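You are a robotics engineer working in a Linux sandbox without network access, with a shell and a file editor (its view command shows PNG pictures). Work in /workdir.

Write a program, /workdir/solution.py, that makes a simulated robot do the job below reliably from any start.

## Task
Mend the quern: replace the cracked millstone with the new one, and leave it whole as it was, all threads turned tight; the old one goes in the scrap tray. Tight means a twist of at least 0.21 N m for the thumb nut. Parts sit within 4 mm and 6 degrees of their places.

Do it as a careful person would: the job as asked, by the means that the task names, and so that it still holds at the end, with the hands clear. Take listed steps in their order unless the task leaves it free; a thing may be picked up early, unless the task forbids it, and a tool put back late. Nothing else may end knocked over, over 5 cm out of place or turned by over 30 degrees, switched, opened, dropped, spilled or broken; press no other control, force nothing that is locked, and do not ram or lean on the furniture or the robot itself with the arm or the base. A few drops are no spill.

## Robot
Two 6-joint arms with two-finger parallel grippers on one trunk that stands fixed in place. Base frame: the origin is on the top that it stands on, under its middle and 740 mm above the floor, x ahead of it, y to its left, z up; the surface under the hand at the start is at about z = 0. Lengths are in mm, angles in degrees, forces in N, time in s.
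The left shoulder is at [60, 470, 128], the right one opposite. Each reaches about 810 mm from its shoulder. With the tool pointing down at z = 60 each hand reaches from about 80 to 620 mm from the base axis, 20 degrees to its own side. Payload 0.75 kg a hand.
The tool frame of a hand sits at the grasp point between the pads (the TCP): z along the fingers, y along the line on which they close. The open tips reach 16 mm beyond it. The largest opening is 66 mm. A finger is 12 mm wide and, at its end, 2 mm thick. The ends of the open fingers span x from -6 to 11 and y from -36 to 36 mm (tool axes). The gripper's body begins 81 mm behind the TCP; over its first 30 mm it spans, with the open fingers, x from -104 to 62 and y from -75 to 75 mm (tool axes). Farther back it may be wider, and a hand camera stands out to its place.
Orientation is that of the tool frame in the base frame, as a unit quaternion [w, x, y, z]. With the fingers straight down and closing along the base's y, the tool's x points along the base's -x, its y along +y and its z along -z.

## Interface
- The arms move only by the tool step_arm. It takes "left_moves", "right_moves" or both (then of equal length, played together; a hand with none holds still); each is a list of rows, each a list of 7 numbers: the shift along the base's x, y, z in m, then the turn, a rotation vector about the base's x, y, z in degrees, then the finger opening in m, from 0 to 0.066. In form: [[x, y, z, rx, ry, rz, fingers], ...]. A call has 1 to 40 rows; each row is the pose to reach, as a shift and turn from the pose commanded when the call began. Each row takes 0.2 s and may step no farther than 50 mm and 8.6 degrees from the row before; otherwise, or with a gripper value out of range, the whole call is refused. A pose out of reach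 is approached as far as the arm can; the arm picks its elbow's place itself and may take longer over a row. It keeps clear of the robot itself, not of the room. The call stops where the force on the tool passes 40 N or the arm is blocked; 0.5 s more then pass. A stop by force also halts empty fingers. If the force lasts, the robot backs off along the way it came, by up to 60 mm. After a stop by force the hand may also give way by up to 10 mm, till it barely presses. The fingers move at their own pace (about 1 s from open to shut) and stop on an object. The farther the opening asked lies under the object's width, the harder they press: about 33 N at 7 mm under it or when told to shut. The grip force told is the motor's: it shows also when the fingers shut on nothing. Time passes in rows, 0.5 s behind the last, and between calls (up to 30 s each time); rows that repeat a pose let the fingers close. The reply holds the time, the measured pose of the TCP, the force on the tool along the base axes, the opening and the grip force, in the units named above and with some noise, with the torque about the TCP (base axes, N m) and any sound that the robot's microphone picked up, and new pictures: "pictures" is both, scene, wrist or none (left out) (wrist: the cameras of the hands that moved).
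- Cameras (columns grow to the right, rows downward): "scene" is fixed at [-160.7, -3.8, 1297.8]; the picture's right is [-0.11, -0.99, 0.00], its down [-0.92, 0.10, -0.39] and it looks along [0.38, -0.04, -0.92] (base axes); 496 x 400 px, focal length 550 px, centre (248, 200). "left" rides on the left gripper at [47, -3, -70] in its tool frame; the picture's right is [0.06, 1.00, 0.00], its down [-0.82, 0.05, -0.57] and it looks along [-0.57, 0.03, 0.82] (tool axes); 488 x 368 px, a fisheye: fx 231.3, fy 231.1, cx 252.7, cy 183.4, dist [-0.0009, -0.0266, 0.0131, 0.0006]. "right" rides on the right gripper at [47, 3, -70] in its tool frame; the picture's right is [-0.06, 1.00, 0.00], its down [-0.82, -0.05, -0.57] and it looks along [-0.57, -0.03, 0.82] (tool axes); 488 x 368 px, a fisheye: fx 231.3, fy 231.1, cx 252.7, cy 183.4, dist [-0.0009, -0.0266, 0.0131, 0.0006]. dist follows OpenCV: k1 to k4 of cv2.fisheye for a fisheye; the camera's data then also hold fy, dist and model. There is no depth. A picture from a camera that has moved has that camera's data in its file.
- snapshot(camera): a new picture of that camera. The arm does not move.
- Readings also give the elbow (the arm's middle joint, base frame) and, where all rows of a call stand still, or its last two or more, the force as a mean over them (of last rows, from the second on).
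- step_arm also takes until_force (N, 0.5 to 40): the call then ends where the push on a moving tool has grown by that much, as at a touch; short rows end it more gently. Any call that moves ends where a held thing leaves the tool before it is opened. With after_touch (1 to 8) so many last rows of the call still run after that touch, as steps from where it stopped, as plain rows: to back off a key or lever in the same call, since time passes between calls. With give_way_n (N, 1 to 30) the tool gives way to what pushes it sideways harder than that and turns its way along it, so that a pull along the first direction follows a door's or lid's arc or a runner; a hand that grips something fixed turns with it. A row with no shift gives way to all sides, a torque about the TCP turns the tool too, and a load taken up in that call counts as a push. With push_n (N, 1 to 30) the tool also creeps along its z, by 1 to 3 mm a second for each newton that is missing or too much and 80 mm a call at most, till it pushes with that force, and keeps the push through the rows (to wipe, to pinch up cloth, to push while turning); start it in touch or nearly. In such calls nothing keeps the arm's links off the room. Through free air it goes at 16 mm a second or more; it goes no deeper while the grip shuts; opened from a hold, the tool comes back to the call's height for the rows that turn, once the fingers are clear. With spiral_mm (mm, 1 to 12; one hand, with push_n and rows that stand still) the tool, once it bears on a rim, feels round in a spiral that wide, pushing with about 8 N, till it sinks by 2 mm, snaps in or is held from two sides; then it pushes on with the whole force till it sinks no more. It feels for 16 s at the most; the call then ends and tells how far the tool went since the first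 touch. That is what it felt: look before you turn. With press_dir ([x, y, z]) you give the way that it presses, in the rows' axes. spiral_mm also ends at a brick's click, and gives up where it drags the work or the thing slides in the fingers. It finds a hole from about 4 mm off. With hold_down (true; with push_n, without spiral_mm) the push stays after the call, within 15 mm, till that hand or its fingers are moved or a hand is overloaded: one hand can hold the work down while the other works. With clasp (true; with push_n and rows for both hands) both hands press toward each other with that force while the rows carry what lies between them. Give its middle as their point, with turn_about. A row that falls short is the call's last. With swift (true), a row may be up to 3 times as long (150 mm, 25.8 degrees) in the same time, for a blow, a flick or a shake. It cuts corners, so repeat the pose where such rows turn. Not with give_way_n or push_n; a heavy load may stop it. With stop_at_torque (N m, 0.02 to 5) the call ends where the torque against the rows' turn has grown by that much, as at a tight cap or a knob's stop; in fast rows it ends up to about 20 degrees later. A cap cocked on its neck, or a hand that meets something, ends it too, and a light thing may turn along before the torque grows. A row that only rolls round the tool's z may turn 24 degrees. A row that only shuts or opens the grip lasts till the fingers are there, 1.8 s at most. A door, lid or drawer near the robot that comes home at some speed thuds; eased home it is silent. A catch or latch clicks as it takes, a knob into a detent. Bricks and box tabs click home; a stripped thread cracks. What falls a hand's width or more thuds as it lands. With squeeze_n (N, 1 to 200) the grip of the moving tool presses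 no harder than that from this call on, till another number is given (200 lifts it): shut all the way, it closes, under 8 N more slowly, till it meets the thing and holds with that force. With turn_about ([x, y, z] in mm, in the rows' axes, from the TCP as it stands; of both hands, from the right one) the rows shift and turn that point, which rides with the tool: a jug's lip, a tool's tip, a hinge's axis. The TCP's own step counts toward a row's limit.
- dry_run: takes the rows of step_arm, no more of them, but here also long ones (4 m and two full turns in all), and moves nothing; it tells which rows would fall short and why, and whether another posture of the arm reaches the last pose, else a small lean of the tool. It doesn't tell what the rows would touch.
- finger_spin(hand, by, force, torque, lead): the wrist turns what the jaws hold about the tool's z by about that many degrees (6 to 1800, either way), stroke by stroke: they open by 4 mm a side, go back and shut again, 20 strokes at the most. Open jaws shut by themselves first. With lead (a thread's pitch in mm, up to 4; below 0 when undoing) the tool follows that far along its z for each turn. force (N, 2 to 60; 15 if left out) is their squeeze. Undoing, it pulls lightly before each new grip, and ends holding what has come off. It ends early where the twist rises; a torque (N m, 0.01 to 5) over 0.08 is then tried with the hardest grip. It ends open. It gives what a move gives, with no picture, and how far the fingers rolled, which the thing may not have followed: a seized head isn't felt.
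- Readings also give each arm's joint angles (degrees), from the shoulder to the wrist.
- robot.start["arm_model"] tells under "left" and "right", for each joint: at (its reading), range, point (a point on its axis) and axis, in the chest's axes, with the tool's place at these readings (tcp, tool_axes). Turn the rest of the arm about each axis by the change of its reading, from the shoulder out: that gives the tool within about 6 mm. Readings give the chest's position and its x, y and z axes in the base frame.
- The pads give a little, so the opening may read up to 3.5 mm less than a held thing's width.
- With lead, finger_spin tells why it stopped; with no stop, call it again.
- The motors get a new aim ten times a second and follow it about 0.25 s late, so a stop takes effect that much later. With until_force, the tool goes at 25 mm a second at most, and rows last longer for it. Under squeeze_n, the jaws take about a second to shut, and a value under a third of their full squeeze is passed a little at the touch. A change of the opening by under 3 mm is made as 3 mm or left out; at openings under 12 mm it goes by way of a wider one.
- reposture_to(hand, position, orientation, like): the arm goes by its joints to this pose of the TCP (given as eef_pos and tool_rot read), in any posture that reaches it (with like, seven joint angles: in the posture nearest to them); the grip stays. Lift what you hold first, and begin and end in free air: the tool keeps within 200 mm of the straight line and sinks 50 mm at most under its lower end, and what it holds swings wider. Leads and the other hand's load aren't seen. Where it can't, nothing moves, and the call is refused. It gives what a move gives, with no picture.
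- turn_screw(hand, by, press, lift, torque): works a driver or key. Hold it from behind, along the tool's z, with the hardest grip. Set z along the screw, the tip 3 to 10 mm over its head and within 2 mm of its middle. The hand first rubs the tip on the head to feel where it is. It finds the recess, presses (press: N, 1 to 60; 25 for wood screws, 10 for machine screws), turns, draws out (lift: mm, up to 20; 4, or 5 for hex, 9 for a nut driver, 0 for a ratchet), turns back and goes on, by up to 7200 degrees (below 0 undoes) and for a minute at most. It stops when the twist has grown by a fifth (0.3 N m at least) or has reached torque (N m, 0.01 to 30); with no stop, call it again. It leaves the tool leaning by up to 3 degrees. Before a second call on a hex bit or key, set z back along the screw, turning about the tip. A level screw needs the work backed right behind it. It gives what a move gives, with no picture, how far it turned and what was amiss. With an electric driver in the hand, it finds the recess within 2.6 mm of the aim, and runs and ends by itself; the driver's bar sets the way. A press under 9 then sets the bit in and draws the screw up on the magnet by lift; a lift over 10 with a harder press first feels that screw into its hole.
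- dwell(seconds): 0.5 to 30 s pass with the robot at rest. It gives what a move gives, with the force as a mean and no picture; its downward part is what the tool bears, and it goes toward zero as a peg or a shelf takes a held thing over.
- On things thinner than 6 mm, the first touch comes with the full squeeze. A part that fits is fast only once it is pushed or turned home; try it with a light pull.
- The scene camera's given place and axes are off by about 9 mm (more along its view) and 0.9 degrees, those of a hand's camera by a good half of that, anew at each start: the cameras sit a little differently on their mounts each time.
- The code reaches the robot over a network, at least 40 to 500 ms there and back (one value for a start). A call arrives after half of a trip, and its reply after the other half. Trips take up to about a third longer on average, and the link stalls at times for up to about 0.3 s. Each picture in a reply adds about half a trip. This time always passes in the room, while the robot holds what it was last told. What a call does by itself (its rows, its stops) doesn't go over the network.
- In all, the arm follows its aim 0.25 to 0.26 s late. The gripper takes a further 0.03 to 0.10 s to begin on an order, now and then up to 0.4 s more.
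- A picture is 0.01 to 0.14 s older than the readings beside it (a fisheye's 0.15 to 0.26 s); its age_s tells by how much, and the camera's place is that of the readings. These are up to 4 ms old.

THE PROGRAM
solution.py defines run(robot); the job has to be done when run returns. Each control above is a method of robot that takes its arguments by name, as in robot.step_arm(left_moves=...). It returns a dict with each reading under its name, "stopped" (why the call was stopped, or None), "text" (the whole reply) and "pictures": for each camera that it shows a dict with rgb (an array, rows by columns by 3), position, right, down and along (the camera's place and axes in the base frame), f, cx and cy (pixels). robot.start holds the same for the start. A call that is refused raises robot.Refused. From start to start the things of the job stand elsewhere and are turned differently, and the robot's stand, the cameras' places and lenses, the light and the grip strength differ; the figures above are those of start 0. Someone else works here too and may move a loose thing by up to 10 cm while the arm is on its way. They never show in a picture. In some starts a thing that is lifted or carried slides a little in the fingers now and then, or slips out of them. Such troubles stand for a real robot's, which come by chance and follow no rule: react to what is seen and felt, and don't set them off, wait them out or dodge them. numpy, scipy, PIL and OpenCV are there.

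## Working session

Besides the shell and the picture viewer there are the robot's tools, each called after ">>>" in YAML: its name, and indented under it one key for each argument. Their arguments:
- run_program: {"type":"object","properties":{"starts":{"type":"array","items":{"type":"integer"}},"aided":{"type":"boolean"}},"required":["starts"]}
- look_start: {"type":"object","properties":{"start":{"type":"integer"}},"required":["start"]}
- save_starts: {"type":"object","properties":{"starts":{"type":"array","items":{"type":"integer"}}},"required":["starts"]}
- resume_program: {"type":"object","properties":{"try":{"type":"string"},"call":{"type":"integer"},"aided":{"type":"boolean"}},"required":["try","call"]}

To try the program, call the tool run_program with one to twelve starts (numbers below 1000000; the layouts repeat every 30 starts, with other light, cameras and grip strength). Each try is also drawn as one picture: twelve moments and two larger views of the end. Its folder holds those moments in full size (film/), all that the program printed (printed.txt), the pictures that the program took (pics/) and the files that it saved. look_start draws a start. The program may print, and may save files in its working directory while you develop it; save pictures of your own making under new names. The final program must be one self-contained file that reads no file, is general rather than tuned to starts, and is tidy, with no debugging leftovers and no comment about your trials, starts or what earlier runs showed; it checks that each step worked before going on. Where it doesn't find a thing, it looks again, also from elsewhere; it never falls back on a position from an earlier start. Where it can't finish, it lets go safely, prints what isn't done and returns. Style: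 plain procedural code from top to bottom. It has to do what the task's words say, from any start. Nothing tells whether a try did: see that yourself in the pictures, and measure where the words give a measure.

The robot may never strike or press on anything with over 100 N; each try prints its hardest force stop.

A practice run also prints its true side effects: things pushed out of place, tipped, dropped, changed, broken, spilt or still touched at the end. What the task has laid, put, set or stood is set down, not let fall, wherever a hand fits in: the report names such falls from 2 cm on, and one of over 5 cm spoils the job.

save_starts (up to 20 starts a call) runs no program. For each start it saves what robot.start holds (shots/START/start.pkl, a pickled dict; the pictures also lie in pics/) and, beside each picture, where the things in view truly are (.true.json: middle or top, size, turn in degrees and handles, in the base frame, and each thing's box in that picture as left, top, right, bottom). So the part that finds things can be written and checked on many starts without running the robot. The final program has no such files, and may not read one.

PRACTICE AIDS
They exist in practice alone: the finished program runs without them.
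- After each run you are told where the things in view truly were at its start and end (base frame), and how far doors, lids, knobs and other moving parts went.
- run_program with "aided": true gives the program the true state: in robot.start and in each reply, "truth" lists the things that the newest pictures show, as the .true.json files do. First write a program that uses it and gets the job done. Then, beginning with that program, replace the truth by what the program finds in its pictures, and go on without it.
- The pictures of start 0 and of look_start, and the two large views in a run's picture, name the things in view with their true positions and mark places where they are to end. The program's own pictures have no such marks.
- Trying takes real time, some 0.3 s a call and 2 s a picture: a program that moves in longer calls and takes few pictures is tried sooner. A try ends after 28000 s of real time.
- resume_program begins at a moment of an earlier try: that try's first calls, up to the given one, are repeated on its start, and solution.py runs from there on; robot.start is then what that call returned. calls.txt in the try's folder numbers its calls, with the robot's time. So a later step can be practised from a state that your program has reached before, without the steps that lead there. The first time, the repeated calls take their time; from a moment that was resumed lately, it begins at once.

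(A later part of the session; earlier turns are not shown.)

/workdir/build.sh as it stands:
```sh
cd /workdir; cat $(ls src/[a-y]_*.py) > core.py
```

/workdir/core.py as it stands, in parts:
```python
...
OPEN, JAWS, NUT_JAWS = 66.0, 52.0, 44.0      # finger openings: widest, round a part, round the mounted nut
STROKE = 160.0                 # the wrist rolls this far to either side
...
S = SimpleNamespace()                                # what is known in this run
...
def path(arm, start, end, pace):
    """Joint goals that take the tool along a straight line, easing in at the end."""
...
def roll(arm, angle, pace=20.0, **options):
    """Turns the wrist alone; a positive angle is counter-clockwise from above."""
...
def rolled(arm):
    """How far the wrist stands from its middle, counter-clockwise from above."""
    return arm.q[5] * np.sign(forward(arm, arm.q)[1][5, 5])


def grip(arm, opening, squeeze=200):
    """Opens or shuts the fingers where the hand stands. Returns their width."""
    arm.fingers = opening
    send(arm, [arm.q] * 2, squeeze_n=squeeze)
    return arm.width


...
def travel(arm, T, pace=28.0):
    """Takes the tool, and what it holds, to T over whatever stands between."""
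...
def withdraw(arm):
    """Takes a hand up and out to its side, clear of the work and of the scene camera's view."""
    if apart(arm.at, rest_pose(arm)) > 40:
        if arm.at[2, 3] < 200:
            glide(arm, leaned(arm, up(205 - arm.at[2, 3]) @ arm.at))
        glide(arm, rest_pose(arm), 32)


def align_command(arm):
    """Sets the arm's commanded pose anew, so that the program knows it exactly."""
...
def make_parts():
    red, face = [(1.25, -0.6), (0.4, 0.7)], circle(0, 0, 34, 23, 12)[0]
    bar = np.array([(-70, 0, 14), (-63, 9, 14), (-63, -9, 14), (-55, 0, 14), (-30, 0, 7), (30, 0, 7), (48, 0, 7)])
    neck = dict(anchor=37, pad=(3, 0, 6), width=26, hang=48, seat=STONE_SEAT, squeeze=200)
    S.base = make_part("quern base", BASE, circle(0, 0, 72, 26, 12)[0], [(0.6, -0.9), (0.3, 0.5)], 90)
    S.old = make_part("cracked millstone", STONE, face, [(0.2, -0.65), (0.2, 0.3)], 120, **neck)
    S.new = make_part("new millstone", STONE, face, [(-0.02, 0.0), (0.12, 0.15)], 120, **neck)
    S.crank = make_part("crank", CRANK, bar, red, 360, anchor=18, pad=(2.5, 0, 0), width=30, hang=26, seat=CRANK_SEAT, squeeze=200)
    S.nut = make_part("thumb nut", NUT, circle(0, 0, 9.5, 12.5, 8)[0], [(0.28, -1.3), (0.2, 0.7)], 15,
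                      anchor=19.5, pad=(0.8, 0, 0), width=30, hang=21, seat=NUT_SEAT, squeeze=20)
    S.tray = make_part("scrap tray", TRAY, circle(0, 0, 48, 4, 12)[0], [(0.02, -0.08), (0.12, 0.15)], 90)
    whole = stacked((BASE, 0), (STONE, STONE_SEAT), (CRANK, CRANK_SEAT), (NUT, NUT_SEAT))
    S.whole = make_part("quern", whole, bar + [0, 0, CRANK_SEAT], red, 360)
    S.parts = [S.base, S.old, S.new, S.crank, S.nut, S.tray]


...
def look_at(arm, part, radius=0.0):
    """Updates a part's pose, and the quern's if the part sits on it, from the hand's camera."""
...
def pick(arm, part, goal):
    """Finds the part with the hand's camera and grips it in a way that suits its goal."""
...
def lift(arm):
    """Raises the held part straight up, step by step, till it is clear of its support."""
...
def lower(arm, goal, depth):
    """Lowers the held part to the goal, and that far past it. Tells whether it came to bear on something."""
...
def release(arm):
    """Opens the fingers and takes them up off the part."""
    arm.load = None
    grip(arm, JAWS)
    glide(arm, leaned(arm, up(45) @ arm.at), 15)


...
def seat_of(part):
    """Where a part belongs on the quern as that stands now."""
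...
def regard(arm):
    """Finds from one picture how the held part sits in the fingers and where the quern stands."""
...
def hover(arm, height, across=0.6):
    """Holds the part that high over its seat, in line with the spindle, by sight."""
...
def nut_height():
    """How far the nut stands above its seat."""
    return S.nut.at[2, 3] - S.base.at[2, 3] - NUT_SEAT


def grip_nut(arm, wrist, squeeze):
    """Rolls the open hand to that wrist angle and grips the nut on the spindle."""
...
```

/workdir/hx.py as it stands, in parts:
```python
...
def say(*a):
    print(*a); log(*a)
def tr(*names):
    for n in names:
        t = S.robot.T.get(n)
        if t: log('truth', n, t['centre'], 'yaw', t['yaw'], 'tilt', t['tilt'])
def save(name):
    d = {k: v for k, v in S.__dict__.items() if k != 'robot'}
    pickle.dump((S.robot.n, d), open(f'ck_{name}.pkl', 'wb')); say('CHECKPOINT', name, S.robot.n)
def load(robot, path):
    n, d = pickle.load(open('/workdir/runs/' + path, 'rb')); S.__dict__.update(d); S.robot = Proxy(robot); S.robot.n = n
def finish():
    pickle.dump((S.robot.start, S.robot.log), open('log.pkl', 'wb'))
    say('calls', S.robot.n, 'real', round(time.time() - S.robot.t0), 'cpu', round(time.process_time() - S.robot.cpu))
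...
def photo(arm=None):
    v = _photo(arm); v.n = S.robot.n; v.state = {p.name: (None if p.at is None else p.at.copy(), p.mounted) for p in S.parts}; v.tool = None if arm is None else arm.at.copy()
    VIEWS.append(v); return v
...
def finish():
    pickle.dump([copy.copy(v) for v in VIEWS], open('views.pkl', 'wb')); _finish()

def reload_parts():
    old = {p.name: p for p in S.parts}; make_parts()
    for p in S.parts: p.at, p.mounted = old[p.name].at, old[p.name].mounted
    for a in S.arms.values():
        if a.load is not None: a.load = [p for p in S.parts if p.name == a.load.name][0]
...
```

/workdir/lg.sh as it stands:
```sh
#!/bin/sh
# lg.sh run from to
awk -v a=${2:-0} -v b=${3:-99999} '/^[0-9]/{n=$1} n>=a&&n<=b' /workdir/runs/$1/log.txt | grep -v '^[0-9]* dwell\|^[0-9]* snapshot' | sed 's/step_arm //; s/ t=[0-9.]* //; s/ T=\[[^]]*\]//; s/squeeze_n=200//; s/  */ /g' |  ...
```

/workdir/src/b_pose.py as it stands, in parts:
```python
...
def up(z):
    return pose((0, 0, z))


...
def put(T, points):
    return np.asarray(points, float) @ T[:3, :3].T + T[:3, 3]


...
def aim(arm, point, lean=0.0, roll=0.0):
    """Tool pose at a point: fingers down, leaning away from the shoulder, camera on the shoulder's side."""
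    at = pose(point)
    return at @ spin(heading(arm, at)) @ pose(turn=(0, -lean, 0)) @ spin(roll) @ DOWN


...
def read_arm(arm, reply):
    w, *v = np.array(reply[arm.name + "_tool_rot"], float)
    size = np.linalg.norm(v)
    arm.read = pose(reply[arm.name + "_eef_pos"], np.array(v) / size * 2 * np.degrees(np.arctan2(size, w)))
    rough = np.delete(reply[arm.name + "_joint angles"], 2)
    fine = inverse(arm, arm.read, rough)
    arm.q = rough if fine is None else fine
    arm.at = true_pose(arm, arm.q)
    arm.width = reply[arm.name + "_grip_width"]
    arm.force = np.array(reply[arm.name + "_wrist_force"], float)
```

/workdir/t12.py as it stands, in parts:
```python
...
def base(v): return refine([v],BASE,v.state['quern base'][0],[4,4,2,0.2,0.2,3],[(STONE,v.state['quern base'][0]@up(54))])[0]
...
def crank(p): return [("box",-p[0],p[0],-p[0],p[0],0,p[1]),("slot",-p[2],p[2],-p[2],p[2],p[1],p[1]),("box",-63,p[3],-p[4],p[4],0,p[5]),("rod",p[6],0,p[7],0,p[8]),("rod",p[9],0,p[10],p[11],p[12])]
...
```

```bash
cd /workdir && ./lg.sh 016_start0
```

```text
216 r rows=6 at=[ 395.8 -177.4 167.7] tilt=[-0.1 0.3] j7=-11.1 F=[1.3, 0.8, -1.7] w=52.5/0.1
217 r rows=9 at=[308.5 -2.6 166.5] tilt=[-0.3 0. ] j7=6.2 F=[-3.8, -7.4, -2.2] w=52.5/0.1
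218 r rows=2 at=[311.5 -0.3 158.3] tilt=[ 0.2 -0.2] j7=6.1 F=[3.0, 6.5, 2.1] w=52.5/0.1
 cracked millstone seen 0.77 [309.7 -4.4 64.3] yaw -47.3 tilt 0.0 change [-0.2 -0.2 -0. 0. 0. -0.2]
221 r rows=3 at=[311.1 -1. 127.2] tilt=[-0.3 0.3] j7=6.5 F=[4.1, 7.4, 0.9] w=52.5/0.0
 cracked millstone seen 0.76 [309.6 -4. 64.4] yaw -47.0 tilt 0.1 change [0.1 0.1 0. 0.1 0. 0.4]
224 r rows=4 at=[311. -1. 105.9] tilt=[ 0. -0.1] j7=6.5 F=[4.6, 7.3, 0.4] w=52.5/0.1
225 r rows=2 at=[311. -1.1 106.1] tilt=[ 0. -0.1] j7=6.4 F=[2.3, 6.2, -1.1] w=52.5/0.0
 cracked millstone seen 0.75 [309.6 -3.9 64.2] yaw -47.1 tilt 0.1 change [-0. 0.1 -0.2 0. -0. -0.2]
228 r rows=2 at=[311.2 -1.4 107.9] tilt=[ 0.4 -0.1] j7=6.3 F=[1.6, 2.3, -2.3] w=26.3/33.3
229 r rows=3 at=[310.4 -3.5 111.6] tilt=[-0.1 0.2] j7=6.3 F=[1.6, 4.1, -8.9] w=26.2/32.5
230 r rows=5 at=[310.7 -3. 132.1] tilt=[-0.1 0.1] j7=6.4 F=[-0.3, -0.3, -7.0] w=26.2/33.1
231 r rows=5 at=[310.9 -2.3 153. ] tilt=[ 0.4 -0.1] j7=6.0 F=[-4.2, -10.1, -7.6] w=26.2/33.4
232 r rows=5 at=[311.5 -1. 175.3] tilt=[ 0.9 -0.4] j7=6.2 F=[-3.6, -8.1, -7.9] w=26.0/32.7
233 r rows=5 at=[311.2 -1.1 196.6] tilt=[ 0.8 -0.2] j7=6.4 F=[-4.5, -8.0, -8.4] w=26.0/32.9
 cracked millstone seen 0.82 [309.1 -5.2 152.8] yaw -44.7 tilt 3.4 change [-0.5 -2.1 -0.2 -3.6 1.7 2.5]
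 truth cracked millstone [310.0, -5.0, 183.0] yaw -45.0 tilt 4
 truth quern base [316.0, -14.0, 75.0] yaw -48.0 tilt 0
236 r rows=2 at=[311.2 -1.1 198.5] tilt=[ 0.9 -0.2] j7=6.4 F=[-4.1, -6.8, -8.6] w=26.0/32.5
237 r rows=17 at=[ 245.3 -207.3 211.9] tilt=[ 4.3 -2.8] j7=11.5 F=[2.6, 3.6, -3.8] w=26.0/33.5
238 r rows=10 at=[ 244.6 -210.2 87.7] tilt=[ 3.4 -2.5] j7=10.9 F=[1.2, 0.3, -3.5] w=26.0/33.2
 cracked millstone seen 0.88 [ 243.2 -212.1 42.9] yaw -55.7 tilt 0.4 change [ 0. 0.2 -0.3 -0. 0.1 0.7]
241 r rows=5 at=[ 244.8 -210.4 70.2] tilt=[ 3.4 -2.7] j7=12.0 F=[-0.3, 0.0, -2.0] w=26.0/33.0
242 r rows=3 at=[ 243.7 -210.9 64.3] tilt=[ 3.2 -2.3] j7=12.1 F=[-0.8, 0.1, -3.9] w=26.0/33.1
243 r rows=2 at=[ 243.4 -211.4 60. ] tilt=[ 3.1 -2.4] j7=12.0 F=[0.4, -0.3, 0.1] w=26.0/33.4
244 r rows=2 at=[ 243.8 -211. 59.8] tilt=[ 3.8 -2.9] j7=12.5 F=[-4.1, -6.0, 17.7] w=25.9/33.0
245 r rows=2 at=[ 243.9 -210.8 59.7] tilt=[ 3.8 -2.9] j7=12.5 F=[-1.5, -1.0, 11.6] w=25.9/33.0
246 r rows=2 at=[ 244.5 -210.8 59.2] tilt=[ 4. -3.1] j7=12.4 F=[0.3, 1.7, 1.0] w=51.9/0.1
247 r rows=4 at=[ 243.8 -212.5 104.4] tilt=[ 4.1 -3.4] j7=12.8 F=[1.3, 1.3, -2.1] w=51.9/0.1
 cracked millstone seen 0.83 [ 242.5 -212.9 15.9] yaw -56.1 tilt 0.3 change [-0.4 -1. 0.6 0. 0.4 1. ]
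 truth cracked millstone [241.0, -215.0, 44.0] yaw -57.0 tilt 0
 truth scrap tray [244.0, -213.0, 22.0] yaw -88.0 tilt 0
250 r rows=5 at=[ 243.2 -213. 205.7] tilt=[ 4.7 -3.4] j7=12.0 F=[0.4, 0.5, -2.4] w=51.9/0.0
251 r rows=12 at=[ 290.2 -438.2 250.4] tilt=[0. 0.1] j7=7.5 F=[-2.1, 0.3, -1.7] w=51.9/0.1
 CHECKPOINT old 251
252 l rows=18 at=[305.9 201.6 139.8] tilt=[0.3 0.2] j7=45.4 F=[-2.3, 2.5, -1.0] w=52.0/0.0
 new millstone seen 0.81 [301.6 201. 12. ] yaw 93.4 tilt 0.2 change [-0.9 -0.2 1. -0.2 -0.2 33.3]
 stone turn [(93, np.float64(36.7)), (-147, np.float64(17.7)), (-27, np.float64(15.2))]
255 l rows=5 at=[307.5 198.5 82.5] tilt=[-0.5 -0.3] j7=58.3 F=[-0.8, 0.1, 0.8] w=52.0/0.0
 new millstone seen 0.85 [302.2 201.4 11.6] yaw 93.6 tilt 0.4 change [ 0.6 0.5 -0.5 0.4 -0. 0.3]
 stone turn [(94, np.float64(34.3)), (-146, np.float64(8.0)), (-26, np.float64(9.5))]
258 l rows=5 at=[303.4 202. 53.1] tilt=[-0.1 -0.1] j7=59.1 F=[0.3, -0.8, 1.2] w=52.0/0.0
259 l rows=2 at=[303.4 203. 52. ] tilt=[ 0.4 -0.2] j7=59.8 F=[-1.2, 1.4, 1.1] w=52.2/0.2
260 l rows=2 at=[303.2 203.8 52.9] tilt=[0.7 0.1] j7=59.6 F=[-2.5, 3.3, -0.3] w=52.0/0.0
261 l rows=2 at=[305.6 201.9 54.9] tilt=[ 0.7 -0.3] j7=59.5 F=[-2.4, 2.9, -0.7] w=52.0/0.2
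 new millstone seen 0.74 [302.4 201. 11.2] yaw 93.3 tilt 0.5 change [ 0.3 -0.5 -0.3 -0.2 -0.2 -0.4]
264 l rows=2 at=[306.1 201.6 55.2] tilt=[ 0.8 -0.1] j7=59.3 F=[-2.9, 3.9, -1.1] w=26.3/33.1
265 l rows=3 at=[304.6 203.4 60. ] tilt=[1.4 0.5] j7=59.2 F=[0.8, -0.4, -8.9] w=26.3/32.9
266 l rows=5 at=[305.1 201.4 80.3] tilt=[ 0.6 -0.3] j7=59.4 F=[2.1, -1.8, -7.0] w=26.3/32.9
 new millstone seen 0.83 [302. 200.5 36.7] yaw 93.1 tilt 0.9 change [ 0.3 0.1 0. 0.1 -0.2 -0.2]
 truth millstone [303.0, 201.0, 65.0] yaw 92.0 tilt 1
 CHECKPOINT new 268
269 l rows=6 at=[303.7 202.3 200.6] tilt=[ 0.3 -0.4] j7=59.0 F=[0.0, -0.9, -8.3] w=26.3/32.8
270 l rows=20 at=[278.4 24.4 200.7] tilt=[-5.2 -3.7] j7=-17.9 F=[-2.3, 6.1, -8.4] w=26.3/32.9
271 l rows=11 at=[264.6 -63.4 198.5] tilt=[-8.1 -4. ] j7=-60.0 F=[-1.9, 6.9, -6.4] w=26.3/33.5
272 l rows=2 at=[264.8 -65.1 181.9] tilt=[-7.8 -3.8] j7=-59.8 F=[3.6, -10.2, -3.1] w=26.3/33.3
 new millstone seen 0.80 [269.9 -68. 138.5] yaw -46.7 tilt 8.3 change [ 0.2 -0.1 0. 0. -0.2 0.2]
 truth millstone [269.0, -63.0, 168.0] yaw -48.0 tilt 8
 truth quern base [316.0, -14.0, 75.0] yaw -48.0 tilt 0
 [308. -7.4 11.1] yaw -47.0 tilt 0.0
275 l rows=6 at=[305.1 -10.5 198.5] tilt=[-0.4 -0.6] j7=-66.2 F=[-4.4, 6.5, -7.7] w=26.3/33.4
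276 l rows=3 at=[305.5 -10.8 186. ] tilt=[ 0. -0.3] j7=-66.0 F=[5.4, -11.5, -2.3] w=26.3/33.4
277 l rows=2 at=[305.2 -10.1 186.5] tilt=[-0. -0.3] j7=-66.2 F=[2.7, -5.9, -5.2] w=26.3/32.8
278 l rows=2 at=[305.5 -10. 191.9] tilt=[-0.7 -0.7] j7=-66.4 F=[5.8, -10.7, -1.9] w=26.3/32.7
279 l rows=2 at=[305.1 -8.4 194. ] tilt=[-0.4 -0.8] j7=-65.9 F=[-3.5, 7.1, -7.7] w=26.3/33.4
280 l rows=3 at=[305.5 -9.1 193.6] tilt=[-0.4 -0.8] j7=-66.0 F=[-1.9, 4.9, -7.1] w=26.3/33.1
281 l rows=2 at=[305.9 -11.4 189.7] tilt=[-0.6 -0.9] j7=-65.9 F=[-1.1, 1.7, -4.7] w=26.3/33.3
 new millstone seen 0.81 [308.6 -8.9 145.5] yaw -47.1 tilt 0.5 change [-0.1 0. -0. -0.1 0.1 -0.3]
 hover [ 0. 1.7 -0.3 0.4 0.2 0.3]
284 l rows=2 at=[304.7 -10.5 189.5] tilt=[ 0.1 -0.4] j7=-65.9 F=[-3.1, 7.2, -7.1] w=26.3/32.8
285 l rows=2 at=[306.1 -10.4 189.2] tilt=[ 0. -0.8] j7=-65.7 F=[-0.7, 3.0, -5.1] w=26.3/33.5
 new millstone seen 0.83 [309. -7.4 145.1] yaw -46.8 tilt 0.3 change [ 0.1 -0. -0.1 -0. -0.1 0.1]
 hover [-0.3 -0.1 0.2 -0.2 0.3 -0. ]
 truth millstone [310.0, -7.0, 175.0] yaw -48.0 tilt 0
 truth quern base [316.0, -14.0, 75.0] yaw -48.0 tilt 0
 [308.6 -7.5 11.3] yaw -46.8 tilt 0.0
 CHECKPOINT hover 287
288 l rows=2 at=[306.3 -10.8 179.5] tilt=[ 0.6 -0.1] j7=-65.6 F=[3.8, -8.3, -3.9] w=26.3/33.3
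289 l rows=2 at=[306.4 -11. 174.6] tilt=[-0.1 -0.5] j7=-65.8 F=[5.1, -11.0, -1.4] w=26.3/33.0
290 l rows=2 at=[306.2 -10.3 170.8] tilt=[-0.1 -0.6] j7=-65.9 F=[5.7, -12.2, -2.1] w=26.3/32.9
 blocked False 126.84696426986122
 truth millstone [310.0, -7.0, 157.0] yaw -48.0 tilt 0
 truth quern base [316.0, -14.0, 75.0] yaw -48.0 tilt 0
291 l rows=5 at=[305.1 -10.1 154.9] tilt=[-0.7 -0.7] j7=-65.6 F=[5.0, -9.8, -2.8] w=26.2/32.6
292 l rows=5 at=[305.5 -10.5 132.3] tilt=[-0.3 -0.4] j7=-65.9 F=[-0.2, -2.7, -6.7] w=26.2/33.2
293 l rows=5 at=[305.7 -10.5 124.6] tilt=[-0.1 -0.6] j7=-65.7 F=[1.2, -4.2, -3.2] w=26.2/33.3
294 l rows=3 at=[305.8 -10.3 116.6] tilt=[-0.1 -0.6] j7=-65.5 F=[2.1, -5.1, -1.9] w=26.2/32.9
295 l rows=2 at=[305.8 -10.3 110.3] tilt=[-0.1 -0.6] j7=-65.6 F=[1.2, -4.7, -3.0] w=26.2/32.9
296 l rows=2 at=[305.6 -10.5 108.4] tilt=[-0.2 -0.6] j7=-65.6 F=[4.5, -9.0, 4.9] w=26.2/32.6
297 l rows=2 at=[305.6 -10.5 108.4] tilt=[-0.2 -0.6] j7=-65.6 F=[3.6, -9.7, 0.0] w=26.2/33.2
 64.44243037694972
298 l rows=2 at=[307.4 -8. 106.8] tilt=[ 0. -0.5] j7=-65.9 F=[2.5, -5.8, 1.3] w=52.2/0.0
299 l rows=4 at=[306.4 -6.5 154.3] tilt=[-0.1 -0.4] j7=-65.9 F=[-2.1, 4.5, -2.5] w=52.2/0.0
 new millstone seen 0.82 [308.6 -6.8 64.6] yaw -47.1 tilt 0.1 change [-0.2 0.2 0.1 0. -0.1 0.1]
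 truth millstone [310.0, -6.0, 94.0] yaw -48.0 tilt 0
 truth quern base [316.0, -14.0, 75.0] yaw -48.0 tilt 0
302 l rows=5 at=[306.2 -6.2 208.1] tilt=[-0.6 -0.7] j7=-66.1 F=[-3.9, 7.5, -2.6] w=52.2/0.1
303 l rows=20 at=[363.6 221.2 272.3] tilt=[-0.2 -0.9] j7=-31.0 F=[4.1, -4.0, 2.9] w=52.2/0.0
304 l rows=18 at=[287.8 441.3 261.7] tilt=[-0.2 -1.8] j7=-2.3 F=[2.3, -1.5, 1.9] w=52.2/0.0
 CHECKPOINT stone 304
305 r rows=20 at=[ 388.2 -199.9 123.5] tilt=[-1.4 0.2] j7=-7.5 F=[-3.7, -2.9, -0.8] w=51.9/0.2
306 r rows=3 at=[ 399.9 -176.3 111.2] tilt=[-1.6 0.4] j7=-10.9 F=[-1.8, -2.1, -0.4] w=51.9/0.0
 crank seen 0.63 [ 397.8 -176.3 9.6] yaw 60.0 tilt 2.1 change [ 0.6 -0.4 -1. -0.5 -1.1 0.1]
309 r rows=5 at=[ 398.8 -172.7 53.3] tilt=[-1.7 -0.7] j7=-10.1 F=[0.6, -0.2, 2.8] w=51.9/0.1
 crank seen 0.58 [ 396.6 -174.6 8.2] yaw 60.1 tilt 1.5 change [-1.2 1.7 -1.5 3.2 1.4 0.1]
312 r rows=5 at=[ 399. -172.9 25.5] tilt=[1.1 0.2] j7=-12.7 F=[0.6, 0.6, 1.7] w=51.9/0.1
313 r rows=2 at=[ 399.1 -173. 25.6] tilt=[1.4 0.5] j7=-13.0 F=[1.3, 2.0, 2.9] w=52.0/0.4
314 r rows=2 at=[ 398.9 -173.1 25.7] tilt=[1.4 0.6] j7=-13.0 F=[3.8, 2.1, 1.2] w=52.0/0.3
315 r rows=2 at=[ 398.5 -173.1 25.6] tilt=[1.3 0.5] j7=-12.2 F=[5.0, 3.2, 1.9] w=52.0/0.3
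 crank seen 0.54 [ 397. -175.2 8.2] yaw 60.2 tilt 0.4 change [ 0.4 -0.7 0. -1.1 0. 0.1]
318 r rows=2 at=[ 397.5 -173.4 25.6] tilt=[1.3 0.6] j7=-12.2 F=[4.1, 2.1, 3.1] w=29.5/32.9
319 r rows=3 at=[ 393. -176. 29.4] tilt=[0.5 1.6] j7=-11.5 F=[1.2, 0.1, -3.8] w=29.5/32.9
320 r rows=5 at=[ 396.3 -172.9 48.9] tilt=[1.3 0.7] j7=-11.8 F=[1.2, 0.9, -4.3] w=29.5/33.1
 crank seen 0.59 [ 395.5 -173.9 32.3] yaw 59.9 tilt 0.7 change [-0.6 0.7 0.2 0.3 0.1 -0.1]
 truth quern crank [395.0, -175.0, 59.0] yaw 59.0 tilt 0
323 r rows=6 at=[ 395.8 -172.3 177.7] tilt=[1.2 0.6] j7=-11.0 F=[0.9, 1.2, -4.3] w=29.5/33.4
324 r rows=20 at=[332.7 -54.6 176.5] tilt=[-0.1 -0.1] j7=80.8 F=[-3.5, -5.8, -3.9] w=29.5/32.7
325 r rows=8 at=[306.6 -7. 175.8] tilt=[-0.2 -0.6] j7=116.8 F=[-4.4, -6.6, -4.2] w=29.5/33.1
326 r rows=2 at=[307.8 -6.3 170.1] tilt=[-0.1 -0.7] j7=117.2 F=[3.9, 7.8, 0.0] w=29.5/32.9
 crank seen 0.73 [306.5 -5. 153.3] yaw -47.3 tilt 0.6 change [-0.3 0.1 0.4 -0.5 0.1 -0.2]
 new millstone seen 0.91 [308.6 -6.1 64.5] yaw -47.1 tilt 0.1 change [ 0.1 0.5 0. -0. 0. -0.2]
 CHECKPOINT crank_over 328
329 r rows=4 at=[310.3 -7.5 161.4] tilt=[ 0.2 -0.7] j7=116.8 F=[4.5, 8.0, 0.5] w=29.5/33.3
 crank seen 0.71 [308.9 -6.1 144.9] yaw -47.2 tilt 0.4 change [-0.1 0. 0.1 -0. 0.2 -0. ]
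 new millstone seen 0.92 [308.8 -6. 64.7] yaw -46.9 tilt 0.1 change [ 0. 0.2 0. -0. 0. 0.1]
 hover [-0.1 0.1 -1.1 0.3 -0.3 0.3]
332 r rows=3 at=[309.8 -7.3 152.6] tilt=[ 0.7 -1.1] j7=116.6 F=[5.6, 8.5, -0.3] w=29.5/32.7
333 r rows=2 at=[310.1 -7.8 147.1] tilt=[ 0.6 -1. ] j7=116.5 F=[3.2, 6.8, -1.0] w=29.5/32.7
334 r rows=2 at=[309.6 -8.5 145. ] tilt=[ 0.3 -1. ] j7=116.5 F=[2.6, 4.0, -0.1] w=29.5/32.9
 blocked False 128.28207821222722
335 r rows=2 at=[309.5 -8.5 144.9] tilt=[ 0.3 -1. ] j7=116.5 F=[-1.1, -1.8, -2.7] w=29.5/32.8
336 r rows=2 at=[310.1 -7.4 143.6] tilt=[ 0.7 -1.1] j7=116.5 F=[2.8, 5.3, 0.3] w=29.5/33.0
 crank seen 0.70 [308.7 -6.3 125.9] yaw -46.9 tilt 0.2 change [ 0.1 -0.1 0.1 -0. 0.1 -0. ]
 new millstone seen 0.93 [308.7 -6. 64.3] yaw -45.7 tilt 0.0 change [ 0.2 -0.2 0. 0. 0. 1.1]
 hover [-0. 0.3 1.5 -0. -0.2 1.2]
 truth quern crank [311.0, -8.0, 153.0] yaw -48.0 tilt 1
 truth millstone [310.0, -6.0, 94.0] yaw -48.0 tilt 0
 CHECKPOINT crank_hover 338
339 r rows=2 at=[309.2 -8.1 138. ] tilt=[ 0.3 -1.2] j7=115.5 F=[0.2, 2.0, -2.8] w=29.5/32.5
340 r rows=2 at=[310.1 -7.8 133.6] tilt=[ 0.5 -1.1] j7=115.1 F=[-0.5, -0.9, -3.3] w=29.5/32.9
341 r rows=2 at=[310.1 -7.6 133.5] tilt=[ 0.6 -1.2] j7=115.1 F=[2.0, 3.2, 1.2] w=29.5/32.8
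342 r rows=2 at=[310.5 -7.1 129.7] tilt=[ 0.8 -1.2] j7=115.4 F=[1.9, 2.8, 3.0] w=29.5/32.9
343 r rows=2 at=[310.5 -7.2 129.8] tilt=[ 1.1 -1.3] j7=115.5 F=[3.9, 5.7, 8.8] w=29.5/32.9
344 r rows=2 at=[309.8 -7.8 129.8] tilt=[ 1. -1.1] j7=115.5 F=[0.9, 2.5, 2.5] w=29.5/33.4
 blocked True 113.13989772907158
 crank seen 0.68 [308.9 -6.6 112.3] yaw -45.9 tilt 0.4 change [ 0.4 -0.3 -0.9 -0.3 -0.4 -0.1]
 new millstone seen 0.87 [309. -6.1 64.4] yaw -46.7 tilt 0.2 change [-0. -0.3 0. 0.1 -0.1 -1. ]
 truth quern crank [311.0, -8.0, 140.0] yaw -47.0 tilt 1
 truth millstone [310.0, -6.0, 94.0] yaw -48.0 tilt 0
 calls 346 real 286 cpu 8
```

```bash
cd /workdir && export OMP_NUM_THREADS=1 && python3 - <<'EOF'
p='/workdir/src/b_pose.py'; s=open(p).read()
s=s.replace('''    arm.force = np.array(reply[arm.name + "_wrist_force"], float)
''','''    arm.force, arm.twist = reply[arm.name + "_wrist_force"], reply[arm.name + "_torque"][2]
''')
open(p,'w').write(s)
EOF
sh build.sh
cat > solution.py <<'EOF'
import sys; sys.path.insert(0, '/workdir')
from hx import *
def run(robot):
    load(robot, '016_start0/ck_crank_hover.pkl'); reload_parts()
    try:
        arm = S.arms['right']
        blocked = lower(arm, up(8) @ seat_of(S.crank), 15); say('blocked', blocked, S.crank.at[2, 3]); tr('quern crank', 'millstone')
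        release(arm); S.crank.mounted = True; look_at(arm, S.crank); tr('quern crank', 'quern base'); save('crank_on')
        pick(arm, S.nut, seat_of(S.nut)); lift(arm); tr('thumb nut')
        S.nut.at = S.nut.at
        travel(arm, aim(arm, put(S.base.at, (0, 0, 127 + 14 + 21)))); align_command(arm); roll(arm, STROKE - rolled(arm)); regard(arm); save('nut_over')
        hover(arm, 15 + 6); tr('thumb nut', 'quern base')
        blocked = lower(arm, up(13) @ seat_of(S.nut), 15); say('blocked', blocked, nut_height()); regard(arm); tr('thumb nut'); save('nut_on')
        roll(arm, -STROKE - rolled(arm)); regard(arm); tr('thumb nut', 'quern base')
        arm.load = None; S.nut.mounted = True
        for k in range(8):
            grip(arm, NUT_JAWS)
            grip_nut(arm, STROKE, 6); h = nut_height(); save(f's{k}')
            roll(arm, -STROKE - rolled(arm)); say(k, 'from', h, 'twist', arm.twist); photo(arm); tr('thumb nut', 'quern crank', 'quern base')
            if arm.twist > 0.08 and h < 2: break
        grip(arm, NUT_JAWS); grip_nut(arm, 0, 200); save('final')
        for k in range(12):
            roll(arm, -3); say(k, rolled(arm), arm.twist); photo(arm); tr('thumb nut', 'quern base')
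            if arm.twist > 0.45: break
        grip(arm, NUT_JAWS); withdraw(arm)
    finally:
        finish()
EOF
sed -i 's/ s\/ T=\\\[\[^\]\]\*\\\]\/\/;/ s\/ T=\\[[^,]*,[^,]*,\\([^]]*\\)\\]\/ Tz=\\1\/;/' lg.sh; cat lg.sh
```

```text
#!/bin/sh
# lg.sh run from to
awk -v a=${2:-0} -v b=${3:-99999} '/^[0-9]/{n=$1} n>=a&&n<=b' /workdir/runs/$1/log.txt | grep -v '^[0-9]* dwell\|^[0-9]* snapshot' | sed 's/step_arm //; s/ t=[0-9.]* //; s/ T=\[[^,]*,[^,]*,\([^]]*\)\]/ Tz=\1/; s/squeeze_n=200//; s/  */ /g' | cut -c1-${4:-260}
```

>>> resume_program:
  try: "016_start0"
  call: 338
  aided: true

```text
start 0: the program ran to its end; ended at 847 s after 226 calls; force stops 0; side effects: none; picture: runs/017_start0/film.png
truly, at the start (base frame, mm): quern base middle [317.0, -12.0, 75.0], turned -48.0 degrees; millstone middle [303.0, 202.0, 40.0], turned 93.0 degrees; quern crank middle [312.0, -6.0, 140.0], turned -48.0 degrees; thumb nut middle [311.0, -5.0, 130.0], turned -48.0 degrees; cracked millstone middle [311.0, -5.0, 94.0], turned -48.0 degrees; scrap top [244.0, -213.0, 15.0], turned -88.0 degrees; scrap tray middle [244.0, -213.0, 22.0], turned -88.0 degrees; quern board middle [308.0, -18.0, 6.0], turned -88.0 degrees; quern leaflet middle [645.0, -22.0, 133.0], turned -77.0 degrees
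truly, at the end (base frame, mm): quern base middle [315.0, -10.0, 75.0], turned -55.0 degrees; millstone middle [309.0, -1.0, 94.0], turned -55.0 degrees; quern crank middle [311.0, -3.0, 139.0], turned -55.0 degrees; thumb nut middle [309.0, -2.0, 130.0], turned -11.0 degrees; cracked millstone middle [241.0, -214.0, 44.0], turned -56.0 degrees; scrap top [244.0, -212.0, 15.0], turned -88.0 degrees; scrap tray middle [244.0, -212.0, 22.0], turned -88.0 degrees
blocked True 117.45525494522886
CHECKPOINT crank_on 349
CHECKPOINT nut_over 373
blocked True 7.793747338186236
CHECKPOINT nut_on 395
CHECKPOINT s0 407
0 from 6.978574112703299 twist 0.02
CHECKPOINT s1 422
1 from 5.6995311239539035 twist 0.02
CHECKPOINT s2 435
2 from 4.394899367180031 twist -0.01
CHECKPOINT s3 452
3 from 3.8274271110639972 twist 0.08
CHECKPOINT s4 465
4 from 2.4911462347617004 twist -0.02
CHECKPOINT s5 477
5 from 1.2135957422459427 twist 0.04
CHECKPOINT s6 489
6 from 0.25654319111463053 twist 0.06
CHECKPOINT s7 510
7 from 0.2461437875204382 twist 0.08
CHECKPOINT final 524
0 -0.272552044462542 0.39
1 -2.9386095253997895 0.48
2 -5.3927360988686965 0.56
3 -8.84606861897041 0.44
4 -12.783526741705582 0.42
5 -15.998992297556004 0.38
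6 -19.257389871409227 0.31
7 -22.917108154152025 0.25
8 -26.651988261978758 0.21
9 -30.494415766981543 0.05
10 -32.87065667858448 0.31
11 -34.859967367034216 0.4
calls 564 real 497 cpu 4
```

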